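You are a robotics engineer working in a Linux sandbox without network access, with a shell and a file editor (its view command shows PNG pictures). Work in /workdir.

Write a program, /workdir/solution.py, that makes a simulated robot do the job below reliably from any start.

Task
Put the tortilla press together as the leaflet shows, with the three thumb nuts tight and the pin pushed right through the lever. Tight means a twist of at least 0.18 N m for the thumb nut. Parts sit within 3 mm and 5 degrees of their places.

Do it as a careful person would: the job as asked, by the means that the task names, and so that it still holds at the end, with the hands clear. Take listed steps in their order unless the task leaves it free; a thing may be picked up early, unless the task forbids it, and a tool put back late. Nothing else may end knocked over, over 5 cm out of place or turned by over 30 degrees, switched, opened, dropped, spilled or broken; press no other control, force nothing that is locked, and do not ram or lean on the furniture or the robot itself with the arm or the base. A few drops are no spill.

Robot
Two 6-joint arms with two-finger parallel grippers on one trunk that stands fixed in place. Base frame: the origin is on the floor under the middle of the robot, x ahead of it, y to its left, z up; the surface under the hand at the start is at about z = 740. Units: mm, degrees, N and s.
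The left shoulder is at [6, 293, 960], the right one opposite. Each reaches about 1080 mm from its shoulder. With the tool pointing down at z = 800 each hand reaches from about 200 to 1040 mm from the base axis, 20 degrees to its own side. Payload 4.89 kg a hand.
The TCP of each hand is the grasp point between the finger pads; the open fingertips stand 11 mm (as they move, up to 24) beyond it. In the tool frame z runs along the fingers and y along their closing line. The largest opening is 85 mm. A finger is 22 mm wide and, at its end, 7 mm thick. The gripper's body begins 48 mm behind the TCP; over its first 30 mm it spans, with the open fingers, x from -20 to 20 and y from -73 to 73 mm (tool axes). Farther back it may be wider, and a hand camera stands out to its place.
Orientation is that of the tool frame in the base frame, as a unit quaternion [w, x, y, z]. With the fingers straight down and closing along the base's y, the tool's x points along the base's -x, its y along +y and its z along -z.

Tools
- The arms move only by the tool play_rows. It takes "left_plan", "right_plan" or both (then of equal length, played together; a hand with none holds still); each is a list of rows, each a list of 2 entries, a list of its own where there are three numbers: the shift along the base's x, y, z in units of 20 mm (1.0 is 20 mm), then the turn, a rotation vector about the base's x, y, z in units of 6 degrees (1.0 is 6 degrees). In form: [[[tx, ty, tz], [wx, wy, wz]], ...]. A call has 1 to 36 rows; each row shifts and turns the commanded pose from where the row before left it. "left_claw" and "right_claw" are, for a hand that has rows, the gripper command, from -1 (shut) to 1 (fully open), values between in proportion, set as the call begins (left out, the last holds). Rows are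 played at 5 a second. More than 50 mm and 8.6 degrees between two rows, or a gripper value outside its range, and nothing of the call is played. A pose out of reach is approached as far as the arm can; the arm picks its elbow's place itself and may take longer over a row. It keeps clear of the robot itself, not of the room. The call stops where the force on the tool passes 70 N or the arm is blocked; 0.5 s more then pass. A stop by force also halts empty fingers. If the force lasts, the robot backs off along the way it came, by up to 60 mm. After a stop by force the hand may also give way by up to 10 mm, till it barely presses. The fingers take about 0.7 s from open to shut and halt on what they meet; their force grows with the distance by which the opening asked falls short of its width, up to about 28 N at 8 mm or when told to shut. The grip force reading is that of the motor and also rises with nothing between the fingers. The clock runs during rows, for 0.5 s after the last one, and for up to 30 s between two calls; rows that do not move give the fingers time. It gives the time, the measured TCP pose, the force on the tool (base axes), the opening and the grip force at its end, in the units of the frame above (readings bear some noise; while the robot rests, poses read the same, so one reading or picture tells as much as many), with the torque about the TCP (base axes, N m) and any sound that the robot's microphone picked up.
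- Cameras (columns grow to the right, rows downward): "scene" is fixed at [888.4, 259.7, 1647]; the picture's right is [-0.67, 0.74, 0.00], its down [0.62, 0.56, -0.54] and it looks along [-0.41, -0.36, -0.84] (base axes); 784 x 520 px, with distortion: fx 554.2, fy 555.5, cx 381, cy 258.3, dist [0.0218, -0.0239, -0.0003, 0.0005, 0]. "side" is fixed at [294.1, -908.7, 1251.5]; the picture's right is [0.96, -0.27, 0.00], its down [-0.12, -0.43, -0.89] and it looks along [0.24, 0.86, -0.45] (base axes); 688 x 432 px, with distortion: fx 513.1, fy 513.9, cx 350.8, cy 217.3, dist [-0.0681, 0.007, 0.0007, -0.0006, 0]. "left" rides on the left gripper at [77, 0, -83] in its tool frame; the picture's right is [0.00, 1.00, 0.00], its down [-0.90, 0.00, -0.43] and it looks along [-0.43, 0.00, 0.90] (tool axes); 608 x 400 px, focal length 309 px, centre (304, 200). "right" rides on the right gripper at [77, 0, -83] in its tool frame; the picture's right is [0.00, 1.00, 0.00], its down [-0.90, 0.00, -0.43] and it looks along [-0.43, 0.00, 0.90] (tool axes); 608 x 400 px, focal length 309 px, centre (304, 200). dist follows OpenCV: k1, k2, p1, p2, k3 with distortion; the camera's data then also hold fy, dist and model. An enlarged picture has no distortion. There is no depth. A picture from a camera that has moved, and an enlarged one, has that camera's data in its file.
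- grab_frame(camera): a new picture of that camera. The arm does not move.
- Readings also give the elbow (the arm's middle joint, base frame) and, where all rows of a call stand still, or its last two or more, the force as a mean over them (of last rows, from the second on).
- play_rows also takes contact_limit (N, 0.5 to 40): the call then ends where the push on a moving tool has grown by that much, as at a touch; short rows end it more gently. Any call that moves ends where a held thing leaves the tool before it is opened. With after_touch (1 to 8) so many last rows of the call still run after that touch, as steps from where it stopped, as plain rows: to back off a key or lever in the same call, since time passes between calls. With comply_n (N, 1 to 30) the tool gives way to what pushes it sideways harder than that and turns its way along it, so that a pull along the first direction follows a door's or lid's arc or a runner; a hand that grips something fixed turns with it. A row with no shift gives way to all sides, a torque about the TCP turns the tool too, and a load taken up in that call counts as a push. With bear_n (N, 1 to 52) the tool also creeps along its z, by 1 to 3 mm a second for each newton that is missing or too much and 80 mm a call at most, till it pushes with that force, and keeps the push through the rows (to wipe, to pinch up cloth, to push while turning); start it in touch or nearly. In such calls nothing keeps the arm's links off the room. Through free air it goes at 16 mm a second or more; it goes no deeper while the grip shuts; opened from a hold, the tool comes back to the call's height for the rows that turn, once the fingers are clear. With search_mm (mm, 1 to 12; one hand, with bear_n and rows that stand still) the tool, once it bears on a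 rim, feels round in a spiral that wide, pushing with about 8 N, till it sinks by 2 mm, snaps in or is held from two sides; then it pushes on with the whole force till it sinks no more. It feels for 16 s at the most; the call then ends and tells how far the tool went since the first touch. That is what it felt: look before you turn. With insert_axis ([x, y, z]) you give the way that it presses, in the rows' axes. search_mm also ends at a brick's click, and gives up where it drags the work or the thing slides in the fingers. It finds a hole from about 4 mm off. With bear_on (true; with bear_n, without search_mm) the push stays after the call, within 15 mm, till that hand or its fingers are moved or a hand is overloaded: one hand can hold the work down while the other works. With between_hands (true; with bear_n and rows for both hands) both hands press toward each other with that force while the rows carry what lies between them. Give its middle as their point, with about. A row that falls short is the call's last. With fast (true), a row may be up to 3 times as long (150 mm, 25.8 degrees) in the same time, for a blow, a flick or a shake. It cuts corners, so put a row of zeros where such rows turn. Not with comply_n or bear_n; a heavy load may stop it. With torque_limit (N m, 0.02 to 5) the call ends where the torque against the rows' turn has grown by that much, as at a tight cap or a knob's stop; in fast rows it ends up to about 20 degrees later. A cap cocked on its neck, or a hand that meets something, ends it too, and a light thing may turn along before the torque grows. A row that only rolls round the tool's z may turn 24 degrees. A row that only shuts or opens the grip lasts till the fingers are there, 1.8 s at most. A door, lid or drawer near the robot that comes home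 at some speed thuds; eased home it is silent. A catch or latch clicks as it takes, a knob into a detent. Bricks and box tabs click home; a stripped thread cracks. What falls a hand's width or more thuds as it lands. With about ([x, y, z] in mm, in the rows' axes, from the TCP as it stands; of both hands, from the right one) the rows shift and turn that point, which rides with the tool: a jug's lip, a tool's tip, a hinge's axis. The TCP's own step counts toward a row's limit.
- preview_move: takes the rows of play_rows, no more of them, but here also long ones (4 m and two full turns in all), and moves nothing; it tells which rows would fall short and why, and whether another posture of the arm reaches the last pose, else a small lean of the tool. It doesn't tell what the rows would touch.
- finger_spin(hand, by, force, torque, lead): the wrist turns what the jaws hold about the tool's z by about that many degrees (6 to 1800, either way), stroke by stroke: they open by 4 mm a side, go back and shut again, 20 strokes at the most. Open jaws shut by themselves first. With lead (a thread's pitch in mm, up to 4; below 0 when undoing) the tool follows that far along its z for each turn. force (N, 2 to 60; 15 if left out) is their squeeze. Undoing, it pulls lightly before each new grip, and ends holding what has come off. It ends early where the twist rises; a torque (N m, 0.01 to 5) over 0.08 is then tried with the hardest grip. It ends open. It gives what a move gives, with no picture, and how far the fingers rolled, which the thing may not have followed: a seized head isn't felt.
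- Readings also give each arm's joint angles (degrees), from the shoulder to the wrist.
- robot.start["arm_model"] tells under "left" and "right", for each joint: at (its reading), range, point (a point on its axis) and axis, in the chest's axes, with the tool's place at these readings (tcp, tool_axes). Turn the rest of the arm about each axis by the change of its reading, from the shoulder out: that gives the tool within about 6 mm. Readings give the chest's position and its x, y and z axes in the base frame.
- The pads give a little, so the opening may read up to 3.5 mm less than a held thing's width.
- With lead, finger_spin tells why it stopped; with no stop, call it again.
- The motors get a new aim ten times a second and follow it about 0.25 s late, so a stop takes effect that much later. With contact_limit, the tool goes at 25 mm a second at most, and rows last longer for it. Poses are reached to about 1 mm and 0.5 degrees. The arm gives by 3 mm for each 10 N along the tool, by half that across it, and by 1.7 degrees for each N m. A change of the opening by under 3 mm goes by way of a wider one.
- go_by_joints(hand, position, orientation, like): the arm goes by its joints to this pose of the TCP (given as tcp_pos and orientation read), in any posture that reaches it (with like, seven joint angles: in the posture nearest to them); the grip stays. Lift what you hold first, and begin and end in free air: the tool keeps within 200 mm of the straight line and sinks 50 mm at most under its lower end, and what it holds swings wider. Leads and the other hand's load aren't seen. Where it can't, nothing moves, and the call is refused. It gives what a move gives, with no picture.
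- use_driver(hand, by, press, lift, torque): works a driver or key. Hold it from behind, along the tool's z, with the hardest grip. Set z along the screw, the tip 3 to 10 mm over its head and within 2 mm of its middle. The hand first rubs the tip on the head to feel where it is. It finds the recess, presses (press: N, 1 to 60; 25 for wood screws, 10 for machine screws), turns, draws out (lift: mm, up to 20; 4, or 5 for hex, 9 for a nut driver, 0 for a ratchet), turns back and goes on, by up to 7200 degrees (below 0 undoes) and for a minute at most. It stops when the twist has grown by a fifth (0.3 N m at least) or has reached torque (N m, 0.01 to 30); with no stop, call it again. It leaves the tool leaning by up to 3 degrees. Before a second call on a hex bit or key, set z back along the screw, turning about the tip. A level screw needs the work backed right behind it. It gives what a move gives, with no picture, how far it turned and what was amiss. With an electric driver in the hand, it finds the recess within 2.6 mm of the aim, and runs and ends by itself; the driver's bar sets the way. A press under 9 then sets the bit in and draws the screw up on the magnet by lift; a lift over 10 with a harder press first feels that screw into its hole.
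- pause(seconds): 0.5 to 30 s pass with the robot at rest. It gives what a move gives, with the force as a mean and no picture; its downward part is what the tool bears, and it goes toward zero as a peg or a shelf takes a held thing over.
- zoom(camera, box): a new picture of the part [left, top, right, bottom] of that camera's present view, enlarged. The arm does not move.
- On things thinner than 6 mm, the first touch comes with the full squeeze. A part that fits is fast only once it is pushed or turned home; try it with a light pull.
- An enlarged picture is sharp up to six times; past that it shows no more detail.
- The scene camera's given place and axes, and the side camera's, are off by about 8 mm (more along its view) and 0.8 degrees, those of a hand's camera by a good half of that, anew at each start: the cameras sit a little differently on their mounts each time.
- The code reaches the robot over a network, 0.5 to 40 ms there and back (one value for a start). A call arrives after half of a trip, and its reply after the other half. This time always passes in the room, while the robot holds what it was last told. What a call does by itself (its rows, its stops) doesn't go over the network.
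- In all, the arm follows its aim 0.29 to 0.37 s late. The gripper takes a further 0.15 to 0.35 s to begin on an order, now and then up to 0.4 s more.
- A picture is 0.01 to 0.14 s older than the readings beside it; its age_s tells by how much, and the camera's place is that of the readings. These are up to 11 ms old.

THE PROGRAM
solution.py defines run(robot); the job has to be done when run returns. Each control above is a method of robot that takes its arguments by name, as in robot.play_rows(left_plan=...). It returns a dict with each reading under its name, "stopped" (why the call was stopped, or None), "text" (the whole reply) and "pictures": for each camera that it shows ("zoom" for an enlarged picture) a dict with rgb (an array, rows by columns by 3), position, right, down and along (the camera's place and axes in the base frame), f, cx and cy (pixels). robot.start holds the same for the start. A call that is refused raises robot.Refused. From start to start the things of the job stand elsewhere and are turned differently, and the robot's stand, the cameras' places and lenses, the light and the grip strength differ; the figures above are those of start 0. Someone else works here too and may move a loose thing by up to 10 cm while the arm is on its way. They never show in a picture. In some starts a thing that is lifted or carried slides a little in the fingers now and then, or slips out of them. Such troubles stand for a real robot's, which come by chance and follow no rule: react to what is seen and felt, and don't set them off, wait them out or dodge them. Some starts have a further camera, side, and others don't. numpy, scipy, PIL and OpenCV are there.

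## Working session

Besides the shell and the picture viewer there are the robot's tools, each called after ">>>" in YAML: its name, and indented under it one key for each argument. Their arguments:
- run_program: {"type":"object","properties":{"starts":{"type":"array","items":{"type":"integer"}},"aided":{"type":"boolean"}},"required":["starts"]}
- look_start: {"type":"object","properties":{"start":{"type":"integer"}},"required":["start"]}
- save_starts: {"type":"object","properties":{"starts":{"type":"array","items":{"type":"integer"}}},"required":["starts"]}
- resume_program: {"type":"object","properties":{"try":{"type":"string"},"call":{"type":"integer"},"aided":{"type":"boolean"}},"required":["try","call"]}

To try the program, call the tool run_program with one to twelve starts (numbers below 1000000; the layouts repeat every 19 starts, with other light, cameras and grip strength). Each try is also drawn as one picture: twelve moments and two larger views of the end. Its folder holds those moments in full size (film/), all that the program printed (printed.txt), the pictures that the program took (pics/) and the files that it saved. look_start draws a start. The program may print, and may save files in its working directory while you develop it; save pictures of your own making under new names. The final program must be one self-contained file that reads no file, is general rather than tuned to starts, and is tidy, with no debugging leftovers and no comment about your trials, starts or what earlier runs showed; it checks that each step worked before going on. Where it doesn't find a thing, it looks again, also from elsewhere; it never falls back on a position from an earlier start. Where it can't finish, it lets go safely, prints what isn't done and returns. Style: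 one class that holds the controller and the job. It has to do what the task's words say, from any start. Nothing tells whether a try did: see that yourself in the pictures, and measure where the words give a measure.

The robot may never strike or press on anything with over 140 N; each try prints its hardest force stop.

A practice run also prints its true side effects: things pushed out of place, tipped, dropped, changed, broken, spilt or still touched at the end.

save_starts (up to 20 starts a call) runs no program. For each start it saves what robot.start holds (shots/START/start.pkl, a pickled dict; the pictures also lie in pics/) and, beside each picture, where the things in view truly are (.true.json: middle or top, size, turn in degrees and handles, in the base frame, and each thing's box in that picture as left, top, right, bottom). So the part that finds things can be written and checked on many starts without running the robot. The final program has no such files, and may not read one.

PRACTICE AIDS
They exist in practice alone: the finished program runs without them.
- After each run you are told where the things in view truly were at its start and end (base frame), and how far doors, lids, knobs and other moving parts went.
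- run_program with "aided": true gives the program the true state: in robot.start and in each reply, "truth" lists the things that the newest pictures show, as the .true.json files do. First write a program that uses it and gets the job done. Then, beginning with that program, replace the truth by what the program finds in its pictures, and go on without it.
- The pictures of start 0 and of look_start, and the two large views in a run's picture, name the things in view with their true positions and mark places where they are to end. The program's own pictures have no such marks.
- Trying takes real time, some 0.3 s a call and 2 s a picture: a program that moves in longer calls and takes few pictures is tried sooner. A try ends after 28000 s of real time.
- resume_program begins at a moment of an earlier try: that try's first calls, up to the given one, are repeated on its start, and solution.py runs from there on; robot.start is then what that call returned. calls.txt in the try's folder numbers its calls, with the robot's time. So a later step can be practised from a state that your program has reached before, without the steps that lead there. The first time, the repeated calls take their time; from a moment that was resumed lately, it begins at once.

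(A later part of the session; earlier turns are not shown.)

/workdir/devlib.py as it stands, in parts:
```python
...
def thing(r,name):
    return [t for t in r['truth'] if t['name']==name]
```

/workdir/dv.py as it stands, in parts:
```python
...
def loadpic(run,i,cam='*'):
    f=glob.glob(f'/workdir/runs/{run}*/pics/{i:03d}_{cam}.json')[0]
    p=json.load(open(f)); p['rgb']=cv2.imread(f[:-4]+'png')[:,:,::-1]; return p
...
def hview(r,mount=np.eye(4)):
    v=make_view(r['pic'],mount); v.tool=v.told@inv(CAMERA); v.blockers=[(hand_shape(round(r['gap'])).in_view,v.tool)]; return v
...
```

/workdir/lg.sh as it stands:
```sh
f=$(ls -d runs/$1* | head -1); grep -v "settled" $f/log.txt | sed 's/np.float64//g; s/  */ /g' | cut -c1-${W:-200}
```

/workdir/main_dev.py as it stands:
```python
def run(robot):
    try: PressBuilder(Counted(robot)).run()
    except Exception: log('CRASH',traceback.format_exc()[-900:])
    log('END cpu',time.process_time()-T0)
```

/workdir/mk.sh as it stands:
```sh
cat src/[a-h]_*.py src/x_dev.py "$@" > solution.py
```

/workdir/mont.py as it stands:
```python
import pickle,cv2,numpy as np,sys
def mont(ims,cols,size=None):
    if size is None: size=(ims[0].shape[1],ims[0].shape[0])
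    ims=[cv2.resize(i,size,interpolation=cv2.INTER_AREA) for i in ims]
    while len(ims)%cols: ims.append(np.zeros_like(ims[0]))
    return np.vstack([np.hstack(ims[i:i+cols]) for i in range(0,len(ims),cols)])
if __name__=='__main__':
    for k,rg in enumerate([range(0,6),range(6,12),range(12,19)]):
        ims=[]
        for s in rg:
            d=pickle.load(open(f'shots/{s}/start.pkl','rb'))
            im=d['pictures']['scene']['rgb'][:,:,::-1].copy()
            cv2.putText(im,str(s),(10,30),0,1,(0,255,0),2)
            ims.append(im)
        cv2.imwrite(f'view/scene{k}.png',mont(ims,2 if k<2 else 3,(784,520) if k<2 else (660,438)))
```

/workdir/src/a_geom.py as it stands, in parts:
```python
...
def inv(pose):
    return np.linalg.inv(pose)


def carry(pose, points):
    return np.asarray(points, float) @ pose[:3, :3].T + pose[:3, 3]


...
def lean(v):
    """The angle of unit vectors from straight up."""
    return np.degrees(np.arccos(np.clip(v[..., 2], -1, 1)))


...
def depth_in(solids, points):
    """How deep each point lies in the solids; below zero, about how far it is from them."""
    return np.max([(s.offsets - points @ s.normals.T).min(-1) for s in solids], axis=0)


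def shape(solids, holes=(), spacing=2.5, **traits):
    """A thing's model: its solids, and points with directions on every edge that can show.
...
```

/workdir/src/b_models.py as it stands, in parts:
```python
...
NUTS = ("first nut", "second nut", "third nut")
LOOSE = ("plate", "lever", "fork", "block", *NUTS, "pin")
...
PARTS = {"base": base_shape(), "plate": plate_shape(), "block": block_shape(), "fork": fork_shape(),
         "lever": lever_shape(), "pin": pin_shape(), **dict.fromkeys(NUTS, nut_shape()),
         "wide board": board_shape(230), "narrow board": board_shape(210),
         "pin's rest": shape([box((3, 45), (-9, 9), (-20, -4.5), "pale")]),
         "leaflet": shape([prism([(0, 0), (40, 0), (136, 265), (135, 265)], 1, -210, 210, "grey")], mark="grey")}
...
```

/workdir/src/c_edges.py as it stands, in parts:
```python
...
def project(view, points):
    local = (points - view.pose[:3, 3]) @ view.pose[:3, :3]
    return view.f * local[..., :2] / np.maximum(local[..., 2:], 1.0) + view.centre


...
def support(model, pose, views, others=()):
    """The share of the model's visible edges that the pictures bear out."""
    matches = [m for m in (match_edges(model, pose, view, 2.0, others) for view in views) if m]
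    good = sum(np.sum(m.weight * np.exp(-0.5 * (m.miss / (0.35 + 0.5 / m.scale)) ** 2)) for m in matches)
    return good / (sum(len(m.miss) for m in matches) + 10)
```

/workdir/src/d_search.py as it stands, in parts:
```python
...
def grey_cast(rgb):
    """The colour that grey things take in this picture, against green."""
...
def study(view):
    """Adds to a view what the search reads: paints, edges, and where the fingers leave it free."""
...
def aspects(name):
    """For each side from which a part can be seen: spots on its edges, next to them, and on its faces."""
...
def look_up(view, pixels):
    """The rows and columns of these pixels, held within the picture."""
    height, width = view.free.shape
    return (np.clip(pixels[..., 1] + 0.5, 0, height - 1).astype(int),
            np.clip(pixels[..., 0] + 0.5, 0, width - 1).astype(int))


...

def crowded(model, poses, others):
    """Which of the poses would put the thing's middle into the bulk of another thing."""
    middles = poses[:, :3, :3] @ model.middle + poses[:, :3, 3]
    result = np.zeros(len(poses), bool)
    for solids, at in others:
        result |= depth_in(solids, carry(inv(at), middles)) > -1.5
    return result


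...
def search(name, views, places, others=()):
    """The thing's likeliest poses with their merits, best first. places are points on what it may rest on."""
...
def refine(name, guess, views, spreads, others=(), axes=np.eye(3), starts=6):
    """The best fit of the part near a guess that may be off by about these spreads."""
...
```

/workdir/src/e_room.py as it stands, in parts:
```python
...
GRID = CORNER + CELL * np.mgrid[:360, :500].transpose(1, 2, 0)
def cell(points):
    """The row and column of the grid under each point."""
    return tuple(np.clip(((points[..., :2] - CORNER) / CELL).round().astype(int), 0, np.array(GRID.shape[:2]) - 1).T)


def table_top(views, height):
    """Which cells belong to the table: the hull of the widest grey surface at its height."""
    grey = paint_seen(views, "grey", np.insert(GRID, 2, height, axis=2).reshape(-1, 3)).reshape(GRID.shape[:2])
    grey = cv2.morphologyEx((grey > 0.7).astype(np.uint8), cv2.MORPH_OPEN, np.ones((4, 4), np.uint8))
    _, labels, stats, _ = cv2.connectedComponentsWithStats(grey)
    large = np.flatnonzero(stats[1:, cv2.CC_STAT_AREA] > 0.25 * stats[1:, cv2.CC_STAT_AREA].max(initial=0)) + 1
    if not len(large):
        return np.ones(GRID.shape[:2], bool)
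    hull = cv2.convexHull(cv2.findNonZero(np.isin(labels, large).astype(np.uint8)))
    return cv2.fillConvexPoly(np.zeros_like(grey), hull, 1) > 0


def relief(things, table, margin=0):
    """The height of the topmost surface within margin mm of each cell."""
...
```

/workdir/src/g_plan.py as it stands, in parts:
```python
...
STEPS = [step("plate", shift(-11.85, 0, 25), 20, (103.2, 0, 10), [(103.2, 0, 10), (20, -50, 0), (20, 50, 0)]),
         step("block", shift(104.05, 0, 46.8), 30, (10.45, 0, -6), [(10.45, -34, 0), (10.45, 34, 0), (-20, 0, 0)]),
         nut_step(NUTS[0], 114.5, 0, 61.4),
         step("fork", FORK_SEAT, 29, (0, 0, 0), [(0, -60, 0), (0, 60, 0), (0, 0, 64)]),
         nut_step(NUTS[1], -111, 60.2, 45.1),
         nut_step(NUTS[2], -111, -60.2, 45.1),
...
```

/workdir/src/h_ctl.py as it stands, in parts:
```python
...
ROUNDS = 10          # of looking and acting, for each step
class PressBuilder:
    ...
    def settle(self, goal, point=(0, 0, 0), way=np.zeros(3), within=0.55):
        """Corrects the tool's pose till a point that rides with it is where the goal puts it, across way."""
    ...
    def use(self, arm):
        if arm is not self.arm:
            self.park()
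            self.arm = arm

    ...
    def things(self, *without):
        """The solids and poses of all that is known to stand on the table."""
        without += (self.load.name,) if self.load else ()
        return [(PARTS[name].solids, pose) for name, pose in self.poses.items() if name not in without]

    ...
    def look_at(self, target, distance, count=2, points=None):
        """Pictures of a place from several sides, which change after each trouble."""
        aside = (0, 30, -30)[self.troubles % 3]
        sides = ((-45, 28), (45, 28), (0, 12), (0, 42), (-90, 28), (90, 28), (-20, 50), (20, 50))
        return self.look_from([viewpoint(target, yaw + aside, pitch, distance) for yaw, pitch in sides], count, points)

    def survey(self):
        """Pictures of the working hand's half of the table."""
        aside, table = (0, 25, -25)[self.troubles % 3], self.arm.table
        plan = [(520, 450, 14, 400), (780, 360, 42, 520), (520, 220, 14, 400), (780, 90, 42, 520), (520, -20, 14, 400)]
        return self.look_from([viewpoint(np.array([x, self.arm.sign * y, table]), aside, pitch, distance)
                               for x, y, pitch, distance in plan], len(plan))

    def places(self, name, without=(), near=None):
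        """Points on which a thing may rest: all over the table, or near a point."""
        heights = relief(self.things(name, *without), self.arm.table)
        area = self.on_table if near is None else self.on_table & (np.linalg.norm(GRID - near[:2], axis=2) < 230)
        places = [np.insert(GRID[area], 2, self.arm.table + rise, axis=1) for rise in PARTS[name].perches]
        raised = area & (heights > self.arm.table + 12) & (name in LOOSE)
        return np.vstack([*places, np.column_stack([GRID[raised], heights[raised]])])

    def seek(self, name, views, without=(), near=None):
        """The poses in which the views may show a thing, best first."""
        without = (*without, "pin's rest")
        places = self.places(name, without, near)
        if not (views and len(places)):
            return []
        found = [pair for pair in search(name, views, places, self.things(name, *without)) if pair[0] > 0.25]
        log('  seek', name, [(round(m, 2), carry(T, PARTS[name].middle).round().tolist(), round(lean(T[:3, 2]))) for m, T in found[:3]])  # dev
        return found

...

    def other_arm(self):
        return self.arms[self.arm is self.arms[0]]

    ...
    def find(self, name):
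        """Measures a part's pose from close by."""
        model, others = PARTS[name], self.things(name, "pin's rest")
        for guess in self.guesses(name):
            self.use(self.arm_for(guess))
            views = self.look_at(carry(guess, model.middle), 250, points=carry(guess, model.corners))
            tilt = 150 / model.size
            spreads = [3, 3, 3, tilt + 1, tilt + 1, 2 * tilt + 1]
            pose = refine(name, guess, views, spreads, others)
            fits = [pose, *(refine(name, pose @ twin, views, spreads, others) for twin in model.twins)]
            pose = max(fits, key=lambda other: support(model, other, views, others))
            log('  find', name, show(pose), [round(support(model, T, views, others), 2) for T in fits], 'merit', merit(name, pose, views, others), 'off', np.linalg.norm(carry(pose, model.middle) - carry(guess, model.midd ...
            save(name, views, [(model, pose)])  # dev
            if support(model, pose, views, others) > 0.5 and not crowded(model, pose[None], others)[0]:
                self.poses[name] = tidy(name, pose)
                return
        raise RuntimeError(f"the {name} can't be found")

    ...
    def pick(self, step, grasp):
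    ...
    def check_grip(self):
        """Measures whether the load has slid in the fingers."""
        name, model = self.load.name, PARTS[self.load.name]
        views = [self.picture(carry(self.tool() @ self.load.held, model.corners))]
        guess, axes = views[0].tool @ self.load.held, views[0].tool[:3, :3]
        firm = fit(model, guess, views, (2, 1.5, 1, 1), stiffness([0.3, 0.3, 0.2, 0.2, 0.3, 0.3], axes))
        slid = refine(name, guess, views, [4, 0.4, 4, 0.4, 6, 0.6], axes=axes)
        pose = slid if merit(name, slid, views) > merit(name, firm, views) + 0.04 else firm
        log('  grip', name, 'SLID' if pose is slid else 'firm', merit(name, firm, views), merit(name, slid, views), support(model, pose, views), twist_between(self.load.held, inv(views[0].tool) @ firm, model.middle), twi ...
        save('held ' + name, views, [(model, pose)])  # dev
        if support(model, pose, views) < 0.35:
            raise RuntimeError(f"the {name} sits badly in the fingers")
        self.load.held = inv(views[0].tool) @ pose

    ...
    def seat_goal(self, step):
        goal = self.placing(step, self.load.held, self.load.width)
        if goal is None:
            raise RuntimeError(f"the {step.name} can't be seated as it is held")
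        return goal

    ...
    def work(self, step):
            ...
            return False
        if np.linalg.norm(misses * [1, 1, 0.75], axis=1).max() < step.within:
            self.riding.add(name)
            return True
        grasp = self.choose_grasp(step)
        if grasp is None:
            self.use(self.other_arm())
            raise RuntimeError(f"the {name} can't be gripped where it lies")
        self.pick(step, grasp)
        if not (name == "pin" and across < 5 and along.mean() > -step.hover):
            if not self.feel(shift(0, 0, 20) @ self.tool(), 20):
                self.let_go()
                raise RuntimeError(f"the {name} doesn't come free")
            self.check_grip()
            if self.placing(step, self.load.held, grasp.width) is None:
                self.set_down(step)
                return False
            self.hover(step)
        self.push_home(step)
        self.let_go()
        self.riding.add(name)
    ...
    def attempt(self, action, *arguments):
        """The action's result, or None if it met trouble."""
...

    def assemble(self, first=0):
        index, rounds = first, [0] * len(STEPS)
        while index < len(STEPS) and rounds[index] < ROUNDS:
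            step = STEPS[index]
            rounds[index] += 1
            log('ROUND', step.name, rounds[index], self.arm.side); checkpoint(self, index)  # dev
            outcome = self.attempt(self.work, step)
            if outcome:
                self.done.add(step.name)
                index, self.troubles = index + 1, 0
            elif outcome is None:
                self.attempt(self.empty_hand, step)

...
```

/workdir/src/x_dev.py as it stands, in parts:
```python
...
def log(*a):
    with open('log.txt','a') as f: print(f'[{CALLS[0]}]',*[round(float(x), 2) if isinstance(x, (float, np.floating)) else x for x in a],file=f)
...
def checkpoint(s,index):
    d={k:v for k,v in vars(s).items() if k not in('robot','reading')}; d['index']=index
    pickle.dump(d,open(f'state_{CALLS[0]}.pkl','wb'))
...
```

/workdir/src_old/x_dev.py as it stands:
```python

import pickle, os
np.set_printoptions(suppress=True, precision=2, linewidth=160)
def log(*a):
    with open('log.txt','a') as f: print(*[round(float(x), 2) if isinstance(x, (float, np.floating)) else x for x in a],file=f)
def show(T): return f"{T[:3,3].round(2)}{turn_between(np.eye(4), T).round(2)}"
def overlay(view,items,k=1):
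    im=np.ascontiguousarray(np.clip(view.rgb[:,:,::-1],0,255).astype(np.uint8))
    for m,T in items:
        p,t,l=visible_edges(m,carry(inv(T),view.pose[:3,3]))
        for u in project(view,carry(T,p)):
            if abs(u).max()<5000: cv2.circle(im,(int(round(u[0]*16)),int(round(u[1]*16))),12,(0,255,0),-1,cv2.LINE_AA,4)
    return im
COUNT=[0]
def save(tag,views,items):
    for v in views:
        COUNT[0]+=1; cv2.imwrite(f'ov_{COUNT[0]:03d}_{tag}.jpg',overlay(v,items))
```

```bash
cd /workdir && sed -n 265,375p src/h_ctl.py; cat dv.py t9.py o.py; ls runs | tail -5; ls data | head -30
```

```text
            self.poses.update(known)
        raise RuntimeError("the base can't be found")

    def calibrate(self):
        """Finds the base, and with it where the working hand's camera sits. Gives the views of the table."""
        model, table_views = PARTS["base"], self.survey()
        self.on_table = table_top(table_views, self.arm.table)
        for _, guess in self.seek("base", table_views)[:2]:
            middle = carry(guess, (0, 0, 30))
            sides = ((0, 15, 330), (80, 40, 300), (50, 10, 250), (0, 40, 260), (-50, 10, 250), (-80, 30, 300))
            views = self.look_from([viewpoint(middle, -self.arm.sign * yaw, pitch, distance)
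                                    for yaw, pitch, distance in sides], len(sides), carry(guess, model.corners))
            for view in views:
                view.pose = view.told
            pose, mount = fit_mount(guess, views)
            log('  calibrated', self.arm.side, len(views), show(pose), show(mount), [round(support(model, pose, [v]), 2) for v in views])  # dev
            if len(views) > 3 and min(support(model, pose, [view]) for view in views) > 0.5:
                self.poses["base"], self.arm.mount, self.arm.table = pose, mount, pose[2, 3]
                for view in table_views:
                    view.pose = view.told @ mount
                return table_views
        raise RuntimeError("the base can't be found")

    def take_stock(self, views):
        """Finds the leaflet, the boards and the parts in views of the whole table."""
        self.on_table = table_top(views, self.arm.table)
        x, y, _ = self.poses["base"][:3, 3]
        stands = np.array([shift(x + dx, y + dy, self.arm.table) @ turn(Z, yaw) for dx in range(110, 360, 8)
                           for dy in range(-180, 181, 12) for yaw in range(-18, 19, 3)])
        for value, pose in best_fits("leaflet", stands, views, ())[:1]:
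            log('  leaflet', value, show(pose))  # dev
            self.poses["leaflet"] = pose
        boards = sorted(BOARDS, key=lambda name: -max((pair[0] for pair in self.seek(name, views)), default=0))
        for name in (*boards, *LOOSE):
            for _, pose in self.seek(name, views)[:1]:
                self.poses[name] = tidy(name, pose)
        if "pin" in self.poses and self.poses["pin"][2, 3] > self.arm.table + 22:
            self.poses["pin's rest"] = shift(self.poses["pin"][:3, 3]) @ turn(Z, heading(self.poses["pin"][:3, 0]))
        save('stock', views, [(PARTS[n], T) for n, T in self.poses.items()])  # dev

    # ------------------------------------------------------------ planning

    def seat(self, step):
        """Where the step's part belongs. The lever and the pin follow the fork, which has play on its studs."""
        seat = self.poses["base"] @ step.seat
        if step.after_fork:
            seat[:2, 3] += twist_between(self.poses["base"] @ FORK_SEAT, self.poses["fork"], (0, 0, 64))[:2]
        return seat

    def way(self, step):
        return self.poses["base"][:3, :3] @ step.way

    def misses(self, step):
        """How far the part's probes are from their places, in the press's axes."""
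        seat, pose = self.seat(step), self.poses[step.name]
        misses = min((carry(pose @ same, step.probes) - carry(seat, step.probes) for same in PARTS[step.name].same),
                     key=np.linalg.norm)
        return misses @ self.poses["base"][:3, :3]

    def placing(self, step, held, width):
        """The tool's best pose for putting a part that is held so on its seat; None if there is none."""
        goals = [self.seat(step) @ same @ inv(held) for same in PARTS[step.name].same]
        things = self.things(step.name)
        return cheapest([(lean(-goal[:3, 2]) / 8, goal) for goal in goals if lean(-goal[:3, 2]) < 25],
                        lambda goal: self.awkwardness(goal, (width, width + 6), things))

    def choose_grasp(self, step):
        """The best grasp of the step's part: one with which it can be seated, or else at least be righted."""
        name, pose = step.name, self.poses[step.name]
        things, own = self.things(name), [(PARTS[name].solids, pose)]
        options = []
        for grasp in grasps(name):
            slant = lean(-pose[:3, :3] @ grasp.tool[:3, 2])
            if slant < 62:
                whim = self.chance.uniform(0, min(self.troubles, 3))
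                options.append((grasp.dislike + slant / 10 + max(0, grasp.askew - MOST_LEAN) / 2 + whim, grasp))

        def extra(grasp):
            tool = pose @ grasp.tool
            cost = self.awkwardness(tool, (grasp.width, grasp.width + 12), things)
            if cost == np.inf or joints_for(self.arm.chain, tool @ shift(0, 0, -60)) is None:
                return np.inf
            if clearance(carry(tool, hand_shape(grasp.width + 12).outline), own, self.arm.table) < 1.2:
                return np.inf
            return cost + 8 * (self.placing(step, inv(grasp.tool), grasp.width) is None)

        return cheapest(options, extra)

    def resting_place(self, step):
        """The tool's pose for setting the load down on a free spot, as nearly upright as the hand can turn it."""
        model, held, here = PARTS[self.load.name], self.load.held, self.tool()
        held = min((held @ same for same in model.same), key=lambda pose: pose[2, 2])
        heights, things = relief(self.things(), self.arm.table, 15), self.things()
        spots = [carry(self.poses[board], (x, y, 8)) for board in BOARDS if board in self.poses
                 for x in range(-100, 101, 40) for y in (-50, 0, 50)] + [self.load.came_from]
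        gaps = (self.load.width, self.load.width + 10)
        points = np.vstack([carry(held, model.corners), *(hand_shape(gap).corners - 0.5 * Z for gap in gaps)])
        askew = lean(-held[:3, 2])
        axis = unit(np.cross(-Z, held[:3, 2]) + 1e-6 * Y)
        options = []
        for slant in {min(askew, most) for most in (MOST_LEAN + 5, MOST_LEAN - 5, 30, 0)}:
            upright = turn_onto(turn(axis, slant)[:3, :3] @ -Z, Z)
            low = min(carry(upright, points[:len(model.corners)])[:, 2].min() - 0.5,
                      carry(upright, points[len(model.corners):])[:, 2].min() - 2.5)
            for spin, spot in itertools.product(turns(Z, 12), spots):
                tool = spin @ upright
                tool[:3, 3] = spot - np.r_[carry(tool @ held, model.middle)[:2], low]
                cost = (askew - slant) / 4 + np.linalg.norm(tool[:2, 3] - here[:2, 3]) / 100 + self.chance.uniform(0, 0.3)
                if self.load.name in ("plate", "block", "lever"):
                    cost += np.linalg.norm(turn_between(tool @ held, self.seat(step))) / 60
                options.append((cost, (tool, spot[2])))
import os; os.environ["OMP_NUM_THREADS"]=os.environ["OPENBLAS_NUM_THREADS"]="1"
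import glob,json,pickle,sys,time
for f in sorted(glob.glob('/workdir/src/[a-g]_*.py')): exec(compile(open(f).read(),f,'exec'))
np.set_printoptions(suppress=True,precision=2,linewidth=160)
from mont import mont
def loadpic(run,i,cam='*'):
    f=glob.glob(f'/workdir/runs/{run}*/pics/{i:03d}_{cam}.json')[0]
    p=json.load(open(f)); p['rgb']=cv2.imread(f[:-4]+'png')[:,:,::-1]; return p
def overlay(view,items,k=1):
    im=np.ascontiguousarray(np.clip(view.rgb[:,:,::-1],0,255).astype(np.uint8))
    if k!=1: im=cv2.resize(im,None,fx=k,fy=k,interpolation=cv2.INTER_CUBIC)
    for m,T in items:
        p,t,l=visible_edges(m,carry(inv(T),view.pose[:3,3]))
        for u in (project(view,carry(T,p))+.5)*k-.5:
            if abs(u).max()<5000: cv2.circle(im,(int(round(u[0]*16)),int(round(u[1]*16))),12,(0,255,0),-1,cv2.LINE_AA,4)
    return im
NAMES={'tortilla press base':'base','pressing plate':'plate','hinge block':'block','lever fork':'fork','press lever':'lever','lever pin':'pin','thumb nut':'nut'}
def data(k): return pickle.load(open(f'/workdir/data/{k}.pkl','rb'))
def hview(r,mount=np.eye(4)):
    v=make_view(r['pic'],mount); v.tool=v.told@inv(CAMERA); v.blockers=[(hand_shape(round(r['gap'])).in_view,v.tool)]; return v
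def survey(k,calibrated=True):
    d=data(k); cal=pickle.load(open('/workdir/cal0.pkl','rb')); vs=[]
    for h in ('right','left'):
        R=[r for r in d['rec'] if r['kind']=='survey' and r['hand']==h]; cast=grey_cast(R[1]['pic']['rgb'])
        for r in R:
            v=hview(r,cal[k,h][2] if calibrated else np.eye(4)); v.cast=cast; vs.append(study(v))
    return vs,d['truth'],cal[k,'right'][1]
from dv import *
NAMES.update({'plain parts board':'narrow board','notched parts board':'wide board'})
g=np.mgrid[260:1000:4,-640:560:4].reshape(2,-1).T.astype(float)
for k in (map(int,sys.argv[1].split(',')) if len(sys.argv)>1 else range(19)):
    vs,truth,base=survey(k); line=f'{k:2d}'; poses={'base':base}; t0=time.time()
    for name in (*LOOSE,*BOARDS):
        M=PARTS[name]
        pl=np.vstack([np.c_[g,np.full(len(g),740+z)] for z in M.perches])
        R=search(name,vs,pl,[(PARTS[n].solids,T) for n,T in poses.items()])
        tr=[t for t in truth if NAMES.get(t['name'])==name.split()[-1] or NAMES.get(t['name'])==name]
        def err(T): return min(np.linalg.norm((carry(T,M.middle)-t['centre'])[:2 if 'board' in name else 3]) for t in tr)
        if not R: line+=f' | {name[:5]} NONE'; continue
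        m,T=R[0]; poses[name]=T; bad=[m for m,T in R if err(T)>15]
        line+=f" | {name[:3]} {'' if err(T)<6 else 'FAIL'}{m:.2f}(e{err(T):.0f},t{lean(T[:3,2]):.0f})/{max(bad+[0]):.2f}"
    print(line,round(time.time()-t0),flush=True)
import cv2,sys,glob
from mont import mont
run=sorted(glob.glob(f'runs/{sys.argv[1]}*'))[0]; cols=int(sys.argv[2]); sc=float(sys.argv[3])
ims=[]
for i in sys.argv[4:]:
    for f in sorted(glob.glob(f'{run}/ov_{int(i):03d}_*.jpg')):
        im=cv2.imread(f); cv2.putText(im,f.split('ov_')[-1][:-4],(4,16),0,0.6,(255,255,0),2); ims.append(im)
cv2.imwrite('view/a.png',mont(ims,cols,(int(608*sc),int(400*sc))))
019_start21
020_start21
021_start40
022_start40
023_start40
0.pkl
1.pkl
10.pkl
11.pkl
12.pkl
13.pkl
14.pkl
15.pkl
16.pkl
17.pkl
18.pkl
2.pkl
3.pkl
4.pkl
5.pkl
6.pkl
7.pkl
8.pkl
9.pkl
```

```bash
cd /workdir && sh lg.sh 023 | head -70; tail -3 runs/023_start40/calls.txt; ls runs/023_start40 | head -20
```

```text
[11] seek base [(0.58, [493.0, 24.0, 773.0], 0)]
[23] calibrated right 6 [493.8 17. 740. ][ 0. -0. -1.6] [-2.1 1.3 1.3][ 0.1 -0.4 0. ] [(0.87), (0.83), (0.87), (0.78), (0.87), (0.83)]
[34] seek base [(0.65, [494.0, 10.0, 773.0], 0)]
[46] calibrated left 6 [493.2 15.9 741.7][-0. -0. -1.1] [ 0.7 -0.2 -4.2][ 0.1 0.9 -0.4] [(0.88), (0.83), (0.89), (0.89), (0.9), (0.85)]
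[46] leaflet 0.47 [727.1 -22.4 741.7][-0. -0. -9.4]
[46] seek wide board [(0.53, [501.0, -219.0, 746.0], 0), (0.49, [440.0, -218.0, 746.0], 0), (0.36, [523.0, -219.0, 746.0], 0)]
[46] seek narrow board [(0.44, [445.0, 253.0, 746.0], 0), (0.4, [458.0, 254.0, 746.0], 0), (0.39, [503.0, -209.0, 746.0], 0)]
[46] seek wide board [(0.53, [501.0, -219.0, 746.0], 0), (0.49, [440.0, -218.0, 746.0], 0), (0.36, [523.0, -219.0, 746.0], 0)]
[46] seek narrow board [(0.53, [494.0, 255.0, 746.0], 0), (0.46, [840.0, 13.0, 746.0], 0), (0.45, [444.0, 254.0, 746.0], 0)]
[46] seek plate [(0.64, [447.0, 253.0, 777.0], 1), (0.58, [448.0, 253.0, 781.0], 2), (0.58, [449.0, 252.0, 773.0], 3)]
[46] seek lever [(0.69, [548.0, -395.0, 753.0], 88), (0.66, [548.0, -395.0, 753.0], 4), (0.63, [548.0, -395.0, 754.0], 2)]
[46] seek fork [(0.7, [616.0, -194.0, 790.0], 0), (0.48, [618.0, -195.0, 783.0], 2), (0.45, [618.0, -194.0, 780.0], 7)]
[46] seek block [(0.7, [609.0, 258.0, 757.0], 1), (0.68, [609.0, 258.0, 757.0], 2), (0.68, [608.0, 258.0, 758.0], 5)]
[46] seek first nut [(0.6, [494.0, -114.0, 760.0], 3), (0.59, [494.0, -114.0, 760.0], 3), (0.59, [494.0, -114.0, 760.0], 2)]
[46] seek second nut [(0.56, [425.0, -233.0, 760.0], 3), (0.56, [425.0, -233.0, 757.0], 4), (0.55, [360.0, -203.0, 759.0], 9)]
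[46] seek third nut [(0.57, [360.0, -202.0, 758.0], 6), (0.57, [359.0, -202.0, 758.0], 5), (0.56, [359.0, -201.0, 758.0], 1)]
[46] seek pin [(0.57, [259.0, 46.0, 749.0], 17), (0.56, [263.0, 45.0, 766.0], 24), (0.54, [259.0, 38.0, 752.0], 20)]
[46] ROUND plate 1 left
[50] press [493.1 15.7 741.7][ 0. -0. -1.1] 0.86 moved [-0.08 -0.16 0. 0.02 0.02 0.03]
[54] find plate [429.6 251.9 749. ][ 0.2 -0.6 2. ] [(0.8)] merit 0.8 off 1.92
[54] misses plate along [16.71 17.7 17.43] across 246.94 
[54] grasp plate slant 0.62 askew 0.0 dislike 0.0 yaw -88.01
[57] before plate 0.77 [-0.37 0.04 0.65 0.41 -0.01 0.21]
[61] grip plate SLID 0.29 0.68 0.69 [ 0.36 -0.09 0.12 0.06 -0.11 -0.41] [ 1.82 -0.33 20.64 -0.04 -1.29 0.39]
[65] check press 0.82 519
[66] grip plate firm 0.69 0.73 0.73 [-0.5 -0.01 0.06 -0.03 0.39 -0.24] [-0.88 -0.05 0.05 -0.04 0.87 -0.55]
[71] stop stopped in row 12 (left hand): the force on the tool changed by as much as was asked; the commanded pose now l [493.64 12.84 835.77] [0.7, 0.0, -3.9] 29.8
[71] pushed plate lacking 0.96 [0.7, 0.0, -3.9] [0.01, -0.01, 0.0]
[73] ROUND plate 2 left
[77] press [493.2 15.6 741.7][-0. -0. -1.1] 0.83 moved [ 0.04 -0.13 -0. -0. 0. 0.01]
[81] find plate [481.9 14.3 765.6][ 0.3 -0.2 -0.8] [(0.68)] merit 0.71 off 2.5
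[81] misses plate along [1.11 1.11 1.11] across 1.69 [[0.6, -1.2, -1.1], [0.8, -1.5, -1.1], [0.4, -1.5, -1.1]]
[81] ROUND block 1 left
[85] press [493.1 15.6 741.7][ 0. -0. -1.1] 0.84 moved [-0.07 -0.01 0. 0. -0. -0. ]
[89] find block [608.7 257.5 755.8][ 0.2 -0.1 2.1] [(0.93), (0.74)] merit 0.92 off 1.86
[89] misses block along [32.76 32.76 32.76] across 244.84 
[89] grasp block slant 0.0 askew 0.0 dislike 0.0 yaw -87.93
[92] before block 0.92 [-0.23 0.42 1.13 0.11 -0.14 -0.04]
[97] grip block firm 0.87 0.88 0.89 [ 0.45 -0.22 -0.81 0.03 -0.18 -0.11] [ 0.67 -0.25 -1.2 0.12 0.11 -0.18]
[101] check press 0.52 354
[102] grip block firm 0.86 0.86 0.92 [ 0.14 -0.02 -0.27 0.02 0.22 -0.04] [ 0.21 -0.03 -0.4 0.05 0.32 -0.05]
[106] stop stopped in row 5 (left hand): the force on the tool changed by as much as was asked; the commanded pose now li [597.33 12.96 830.94] [0.0, 1.0, -0.9] 54.7
[106] pushed block lacking 26.54 [0.0, 1.0, -0.9] [-0.01, 0.02, 0.02]
[107] remedy {'comply_n': 2} lacking 10.35 [-0.6, -0.3, -0.6] []
[108] stop stopped in row 7 (left hand): the force on the tool changed by as much as was asked; the commanded pose now li [597.23 12.56 805.84] [0.8, -0.2, -0.2] 54.7
[108] pushed block lacking 1.45 [0.8, -0.2, -0.2] [0.01, 0.0, -0.04]
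[110] ROUND block 2 left
[115] press [493. 15.5 741.7][-0. 0. -1.1] 0.81 moved [-0.13 -0.07 -0. -0. 0. -0.02]
[119] find block [597.1 12.6 788.8][ 0.2 -0.3 -1. ] [(0.92), (0.73)] merit 0.89 off 1.23
[119] misses block along [-0.28 -0.29 -0.28] across 0.96 [[0.2, -0.9, 0.3], [0.1, -0.9, 0.3], [0.1, -1.0, 0.3]]
[119] ROUND first nut 1 left
[124] press [493.6 17.3 740. ][ 0. -0. -1.6] 0.79 moved [ 0.69 1.85 -1.7 0. -0. -0.55]
[128] find first nut [ 494.4 -113.8 756.8][ 0.7 2.5 37.2] [(0.83), (0.52)] merit 0.86 off 2.76
[128] misses first nut along [50.38 50.38] across 171.13 
[128] grasp first nut slant 0.0 askew 0.0 dislike 0.0 yaw 22.17
[131] before first nut 0.78 [ 0.59 0.16 -1.04 -0.86 1.88 -0.08]
[135] grip first nut firm 0.82 0.83 0.8 [-0.7 -0. 0.2 -0.11 1.07 0.05] [-0.85 0.04 0.49 -0.32 1.67 0.08]
[139] check press 0.7 529
[140] grip first nut firm 0.76 0.76 0.82 [-0.08 0.03 0.19 -0.04 0.43 -0.01] [-0.17 0.04 0.34 -0.14 0.62 -0.05]
[144] stop stopped in row 8 (right hand): the force on the tool changed by as much as was asked; the commanded pose now l [606.57 14.1 826.33] [0.4, 0.4, -0.2] 27.1
[144] pushed first nut lacking 0.62 [0.4, 0.4, -0.2] [-0.01, -0.04, 0.0]
[146] ROUND first nut 2 right
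[151] press [493.5 17.5 740. ][-0. -0. -1.6] 0.78 moved [-0.12 0.21 0. -0. -0. 0.05]
[155] find first nut [607.2 15. 808. ][ -1.7 1.7 -121.1] [(0.78), (0.48)] merit 0.8 off 0.99
[155] misses first nut along [-0.8 -0.8] across 0.99 [[-0.8, 0.6, 0.8], [-0.8, 0.6, 0.8]]
[155] tighten first nut yaw 60 0.25 height 0.8
[157] before first nut 0.78 [-0.23 0.07 -0.67 -1.91 1.04 0.18]
[221] stop stopped in row 8 (right hand): the torque grew by the amount asked; the commanded pose is now the measured one [609.08 14.48 826.58] [1.2, 1.3, 0.2] 28.1
[223] spin 30 ['fingers rolled: 50.0', 'strokes: 2']
[225] stop stopped in row 4 (right hand): the torque grew by the amount asked; the commanded pose is now the measured one [606.98 14.08 825.88] [-0.3, -0.3, -0.1] 27.4
528 1038.9 s play_rows
529 1038.9 s grab_frame
530 1045.4 s play_rows
calls.txt
film
film.png
log.txt
ov_001_c46_stock.jpg
ov_002_c46_stock.jpg
ov_003_c46_stock.jpg
ov_004_c46_stock.jpg
ov_005_c46_stock.jpg
ov_006_c46_stock.jpg
ov_007_c46_stock.jpg
ov_008_c46_stock.jpg
ov_009_c46_stock.jpg
ov_010_c46_stock.jpg
ov_011_c50_base.jpg
ov_012_c54_plate.jpg
ov_013_c54_plate.jpg
ov_014_c57_before_plate.jpg
ov_015_c61_held_plate.jpg
ov_016_c65_hover.jpg
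```

```bash
cd /workdir && ls runs/023_start40/pics | head -60 | tr '\n' ' '; cat runs/023_start40/pics/001_*.json; sh lg.sh 023 | sed -n 71,110p; cat m.py mont.py
```

```text
000_left.json 000_left.png 000_right.json 000_right.png 000_scene.json 000_scene.png 000_side.json 000_side.png 004_right.json 004_right.png 006_right.json 006_right.png 008_right.json 008_right.png 011_right.json 011_right.png 013_right.json 013_right.png 015_zoom.json 015_zoom.png 018_zoom.json 018_zoom.png 020_right.json 020_right.png 023_zoom.json 023_zoom.png 025_right.json 025_right.png 028_zoom.json 028_zoom.png 032_left.json 032_left.png 034_left.json 034_left.png 037_left.json 037_left.png 039_left.json 039_left.png 041_left.json 041_left.png 044_zoom.json 044_zoom.png 046_zoom.json 046_zoom.png 049_left.json 049_left.png 051_zoom.json 051_zoom.png 054_left.json 054_left.png 056_zoom.json 056_zoom.png 059_zoom.json 059_zoom.png 061_zoom.json 061_zoom.png 064_zoom.json 064_zoom.png 066_zoom.json 066_zoom.png [227] spin 31 ['fingers rolled: 50.0', 'strokes: 2']
[229] stop stopped in row 4 (right hand): the torque grew by the amount asked; the commanded pose is now the measured one [607.58 14.88 826.38] [-0.8, 0.4, 0.1] 26.9
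[231] spin 32 ['fingers rolled: 36.0', 'strokes: 2', 'stopped: the twist at the wrist rose to the torque asked for']
[232] ROUND first nut 3 right
[237] press [493.7 17.6 740. ][ 0. -0. -1.6] 0.8 moved [ 0.13 0.07 -0. 0. 0. 0.02]
[241] find first nut [607.4 14.8 801.4][ 0.7 2.2 95.1] [(0.77), (0.5)] merit 0.79 off 6.61
[249] seek first nut []
[270] seek first nut []
[270] TROUBLE the first nut can't be found
[270] ROUND first nut 4 left
[274] press [492.6 15.8 741.7][ 0. -0. -1.] 0.86 moved [-1.02 -1.8 1.7 0. -0. 0.52]
[278] find first nut [606.8 13.3 803.2][ 0.8 2.2 96.1] [(0.82), (0.52)] merit 0.81 off 6.6
[286] seek first nut []
[307] seek first nut []
[307] TROUBLE the first nut can't be found
[307] ROUND first nut 5 right
[311] press [493.8 17.8 740. ][ 0. -0. -1.8] 0.7 moved [ 1.14 2. -1.7 -0. 0. -0.76]
[315] find first nut [607.5 14.8 801.4][ 1.3 1.4 65.3] [(0.79), (0.51)] merit 0.81 off 6.68
[323] seek first nut []
[344] seek first nut []
[344] TROUBLE the first nut can't be found
[344] ROUND first nut 6 left
[348] press [492.9 16. 741.7][ 0. -0. -1.2] 0.77 moved [-0.9 -1.79 1.7 0. -0. 0.57]
[352] find first nut [606.9 13.4 803.1][ 1.7 2.2 96.3] [(0.81), (0.52)] merit 0.82 off 6.66
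[360] seek first nut []
[381] seek first nut []
[381] TROUBLE the first nut can't be found
[381] ROUND first nut 7 right
[385] press [493.5 17.6 740. ][ 0. -0. -1.5] 0.79 moved [ 0.65 1.57 -1.7 0. -0. -0.31]
[389] find first nut [607.2 14.7 801.6][ 0.6 2.3 95.3] [(0.79), (0.51)] merit 0.79 off 6.45
[397] seek first nut []
[418] seek first nut []
[418] TROUBLE the first nut can't be found
[418] ROUND first nut 8 left
[422] press [492.9 15.5 741.7][ 0. -0. -1.1] 0.82 moved [-0.63 -2.09 1.7 -0. 0. 0.48]
[426] find first nut [606.7 13.5 803. ][ 3. 0.1 96.1] [(0.81), (0.52)] merit 0.8 off 6.7
[434] seek first nut []
[455] seek first nut []
[455] TROUBLE the first nut can't be found
[455] ROUND first nut 9 right
import cv2,sys,glob
from mont import mont
run=glob.glob(f'runs/{sys.argv[1]}*')[0]; cols=int(sys.argv[2]); sc=float(sys.argv[3])
ims=[]
for i in sys.argv[4:]:
    for f in sorted(glob.glob(f'{run}/pics/{int(i):03d}_*.png')):
        im=cv2.imread(f); cv2.putText(im,i,(4,16),0,0.5,(0,255,0),1); ims.append(im)
cv2.imwrite('view/a.png',mont(ims,cols,(int(608*sc),int(400*sc))))
import pickle,cv2,numpy as np,sys
def mont(ims,cols,size=None):
    if size is None: size=(ims[0].shape[1],ims[0].shape[0])
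    ims=[cv2.resize(i,size,interpolation=cv2.INTER_AREA) for i in ims]
    while len(ims)%cols: ims.append(np.zeros_like(ims[0]))
    return np.vstack([np.hstack(ims[i:i+cols]) for i in range(0,len(ims),cols)])
if __name__=='__main__':
    for k,rg in enumerate([range(0,6),range(6,12),range(12,19)]):
        ims=[]
        for s in rg:
            d=pickle.load(open(f'shots/{s}/start.pkl','rb'))
            im=d['pictures']['scene']['rgb'][:,:,::-1].copy()
            cv2.putText(im,str(s),(10,30),0,1,(0,255,0),2)
            ims.append(im)
        cv2.imwrite(f'view/scene{k}.png',mont(ims,2 if k<2 else 3,(784,520) if k<2 else (660,438)))cat: 'runs/023_start40/pics/001_*.json': No such file or directory
```

```bash
cd /workdir && cat >> dv.py <<'E'
def runviews(run,ids,mounts=None):
    vs=[]
    for i in ids:
        f=glob.glob(f'/workdir/runs/{run}*/pics/{i:03d}_*.json')[0]; side=f.split('_')[-1][:-5]
        p=loadpic(run,i); v=hview({'pic':p,'gap':85},(mounts or {}).get(side,np.eye(4)))
        v.cast=grey_cast(loadpic(run,0,side if side!='zoom' else 'left')['rgb']); vs.append(study(v))
    return vs
E
cat > t11.py <<'E'
from dv import *
st=pickle.load(open('runs/023_start40/state_46.pkl','rb'))
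mounts={a.side:a.mount for a in st['arms']}
vs=runviews('023',[4,6,8,11,13,32,34,37,39,41],mounts)
tt=table_top(vs,741)
P=np.insert(GRID,2,741,axis=2).reshape(-1,3)
tot=np.zeros((len(P),3));cnt=np.zeros(len(P))
for v in vs:
    at=look_up(v,project(v,P)); tot+=v.rgb[at]*v.free[at][:,None]; cnt+=v.free[at]
im=(tot/np.maximum(cnt,1)[:,None]).reshape(*GRID.shape[:2],3)[:,:,::-1].astype(np.uint8).copy()
im=cv2.resize(im,None,fx=2,fy=2)
c,_=cv2.findContours(cv2.resize(tt.astype(np.uint8),None,fx=2,fy=2),cv2.RETR_EXTERNAL,cv2.CHAIN_APPROX_SIMPLE)
cv2.drawContours(im,c,-1,(0,255,0),1)
cv2.imwrite('view/a.png',np.vstack([im,cv2.resize(np.hstack([vs[4].rgb,vs[9].rgb])[:,:,::-1].astype(np.uint8),(1000,329))]))
E
python3 t11.py
```

```text
(no output)
```

View /workdir/view/a.png

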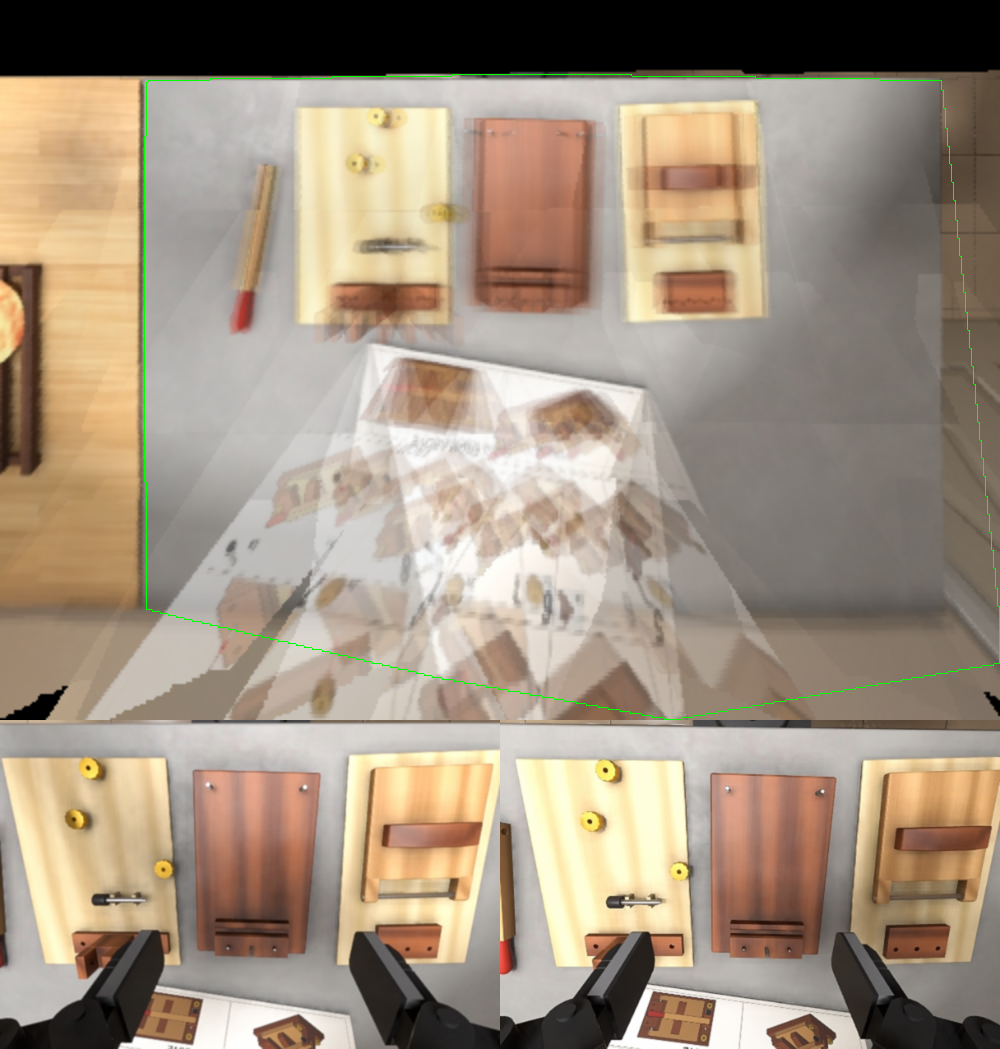

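```bash
cd /workdir && python3 - <<'E'
import re
def sub(f,a,b,n=1):
    s=open(f).read(); assert s.count(a)>=1,(f,a); s=s.replace(a,b) if n==0 else s.replace(a,b,n); open(f,'w').write(s)
d='src/d_search.py'; h='src/h_ctl.py'; e='src/e_room.py'; g='src/g_plan.py'
sub(d,'''def crowded(model, poses, others):
    """Which of the poses would put the thing's middle into the bulk of another thing."""
    middles = poses[:, :3, :3] @ model.middle + poses[:, :3, 3]
    result = np.zeros(len(poses), bool)
    for solids, at in others:
        result |= depth_in(solids, carry(inv(at), middles)) > -1.5
    return result
''','''def mark_at(name, poses):
    """Where the middle of the thing's telling paint is, in one pose or in many."""
    return poses[..., :3, :3] @ aspects(name)[2].mean(0) + poses[..., :3, 3]


def crowded(name, poses, others):
    """Which of the poses would put the thing's mark into the bulk of another thing."""
    result = np.zeros(len(poses), bool)
    for solids, at in others:
        bulk = [s for s in solids if s.paint != "steel"]
        result |= depth_in(bulk, carry(inv(at), mark_at(name, poses))) > -1.5
    return result
''')
sub(d,'crowded(model, poses, others)','crowded(name, poses, others)',0)
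sub(e,'''    return cv2.fillConvexPoly(np.zeros_like(grey), hull, 1) > 0''','''    return cv2.erode(cv2.fillConvexPoly(np.zeros_like(grey), hull, 1), np.ones((3, 3), np.uint8)) > 0''')
sub(h,'''(520, 450, 14, 400), (780, 360, 42, 520), (520, 220, 14, 400), (780, 90, 42, 520), (520, -20, 14, 400)''','''(460, 450, 14, 400), (760, 360, 42, 520), (460, 220, 14, 400), (760, 90, 42, 520), (460, -20, 14, 400)''')
s=open(h).read()
a=s.index('    def seek('); b=s.index('    def other_arm')
s=s[:a]+'''    def seek(self, name, views, tries, without=(), near=None):
        """Yields the merit and pose of the best fit of a thing in the views, then those at other places."""
        without = (*without, "pin's rest")
        places = self.places(name, without, near)
        for _ in range(tries):
            found = search(name, views, places, self.things(name, *without)) if views and len(places) else []
            log('  seek', name, [(round(m, 2), carry(T, PARTS[name].middle).round().tolist(), round(lean(T[:3, 2]))) for m, T in found[:2]])  # dev
            if not found or found[0][0] < 0.25:
                return
            mark = mark_at(name, found[0][1])
            if self.on_table[cell(mark)]:
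                yield found[0]
            places = places[np.linalg.norm(places[:, :2] - mark[:2], axis=1) > 35]

    def guesses(self, name, without=()):
        """Where a thing may be: where it was last, then what a look round there shows, then the whole table."""
        if name in self.poses:
            yield self.poses[name]
            last = np.r_[self.poses[name][:2, 3], self.arm.table + 15]
            for _, pose in self.seek(name, self.look_at(last, 360, 4), 2, without, last):
                yield pose
        views = self.survey()
        self.use(self.other_arm())
        for _, pose in self.seek(name, views + self.survey(), 3, without):
            yield pose

'''+s[b:]
s=s.replace('''            pose = max(fits, key=lambda other: support(model, other, views, others))
''','''            if max(support(model, other, views, others) for other in fits) < 0.62:
                fits += [other for _, other in self.seek(name, views, 1, near=mark_at(name, guess), radius=50)]
            pose = max(fits, key=lambda other: support(model, other, views, others))
''')
s=s.replace("crowded(model, pose[None], others)","crowded(name, pose[None], others)")
s=s.replace('''    def places(self, name, without=(), near=None):
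        """Points on which a thing may rest: all over the table, or near a point."""
        heights = relief(self.things(name, *without), self.arm.table)
        area = self.on_table if near is None else self.on_table & (np.linalg.norm(GRID - near[:2], axis=2) < 230)
''','''    def places(self, name, without, near, radius):
        """Points on which a thing may rest, within radius of near."""
        heights = relief(self.things(name, *without), self.arm.table)
        area = self.on_table & (np.linalg.norm(GRID - near[:2], axis=2) < radius)
''')
s=s.replace("def seek(self, name, views, tries, without=(), near=None):","def seek(self, name, views, tries, without=(), near=np.zeros(2), radius=np.inf):")
s=s.replace("places = self.places(name, without, near)\n","places = self.places(name, without, near, radius)\n")
s=s.replace("2, without, last):","2, without, last, 230):")
s=s.replace('self.seek("base", table_views)[:2]:','self.seek("base", table_views, 3):')
s=s.replace('''max((pair[0] for pair in self.seek(name, views)), default=0))
        for name in (*boards, *LOOSE):
            for _, pose in self.seek(name, views)[:1]:''','''next(self.seek(name, views, 1), [0])[0])
        for name in (*boards, *LOOSE):
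            for _, pose in itertools.islice(self.seek(name, views, 3), 1):''')
s=s.replace("slid = refine(name, guess, views, [4, 0.4, 4, 0.4, 6, 0.6], axes=axes)","slid = refine(name, guess, views, [6, 0.4, 9, 0.4, 7, 0.6], axes=axes, starts=12)")
s=s.replace('''        self.pick(step, grasp)
        if not (name == "pin" and across < 5 and along.mean() > -step.hover):
''','''        self.pick(step, grasp)
        if name in ("plate", "lever") and across < 10 and np.abs(along).max() < 2.5:
            self.settle(self.seat_goal(step), way=Z, within=0.4)
        elif not (name == "pin" and across < 5 and along.mean() > -step.hover):
''')
a=s.index('    def assemble('); b=s.index('    def run(')
s=s[:a]+'''    def assemble(self, index=0):
        """Takes the steps in order, and the last two once more, since the pin can swing the lever aside.

        After trouble it first makes sure that the part of the step before still sits as it should.
        """
        steps = STEPS + STEPS[-2:]
        rounds = [0] * len(steps)
        while index < len(steps) and rounds[index] < ROUNDS:
            step = steps[index]
            rounds[index] += 1
            self.done.discard(step.name)
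            log('ROUND', step.name, rounds[index], self.arm.side); checkpoint(self, index)  # dev
            outcome = self.attempt(self.work, step)
            if outcome:
                self.done.add(step.name)
                index += 1
                self.troubles *= index < len(steps) and rounds[index] > 0
            elif outcome is None:
                self.attempt(self.empty_hand, step)
                if index and steps[index - 1].name not in NUTS and self.troubles % 2 == 0:
                    index -= 1

'''+s[b:]
open(h,'w').write(s)
E
grep -n "sign = " src/h_ctl.py; sh mk.sh main_dev.py; python3 -c "import solution"; sed -n 245,275p src/h_ctl.py
```

```text
258:        sign = "plate" if "plate" in self.done else "base"
            if max(support(model, other, views, others) for other in fits) < 0.62:
                fits += [other for _, other in self.seek(name, views, 1, near=mark_at(name, guess), radius=50)]
            pose = max(fits, key=lambda other: support(model, other, views, others))
            log('  find', name, show(pose), [round(support(model, T, views, others), 2) for T in fits], 'merit', merit(name, pose, views, others), 'off', np.linalg.norm(carry(pose, model.middle) - carry(guess, model.middle)))  # dev
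            save(name, views, [(model, pose)])  # dev
            if support(model, pose, views, others) > 0.5 and not crowded(name, pose[None], others)[0]:
                self.poses[name] = tidy(name, pose)
                return
        raise RuntimeError(f"the {name} can't be found")

    def find_press(self, step):
        """Measures the base's pose, from over the step's seat; the plate, once on, tells where to look for it."""
        model, known = PARTS["base"], dict(self.poses)
        sign = "plate" if "plate" in self.done else "base"
        for guess in self.guesses(sign, tuple(self.riding)):
            guess = guess @ inv(known[sign]) @ known["base"]
            guess = shift(guess[:2, 3], self.arm.table) @ turn(Z, heading(guess[:3, 0]))
            self.poses.update({name: guess @ inv(known["base"]) @ known[name] for name in self.riding})
            views = self.look_at(carry(guess, (0.5 * step.seat[0, 3], 0, 30)), 280, points=carry(guess, model.corners))
            others = self.things("base", *BOARDS)
            pose = refine("base", guess, views, [4, 4, 0.01, 0.01, 0.01, 1.5], others)
            log('  press', show(pose), support(model, pose, views, others), 'moved', twist_between(known["base"], pose, np.zeros(3)))  # dev
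            save('base', views[:1], [(model, pose)])  # dev
            if support(model, pose, views, others) > 0.42:
                self.poses.update({name: pose @ inv(known["base"]) @ known[name] for name in self.riding})
                return
            self.poses.update(known)
        raise RuntimeError("the base can't be found")

    def calibrate(self):
        """Finds the base, and with it where the working hand's camera sits. Gives the views of the table."""
```

```bash
cd /workdir && python3 - <<'E'
h='src/h_ctl.py'
s=open(h).read()
s=s.replace('''                self.troubles *= index < len(steps) and rounds[index] > 0
''','''                if not any(rounds[index:]):
                    self.troubles = 0
''')
s=s.replace(" and self.troubles % 2 == 0:",":")
open(h,'w').write(s)
E
sh mk.sh main_dev.py; python3 -c "import solution"
```

```text
(no output)
```

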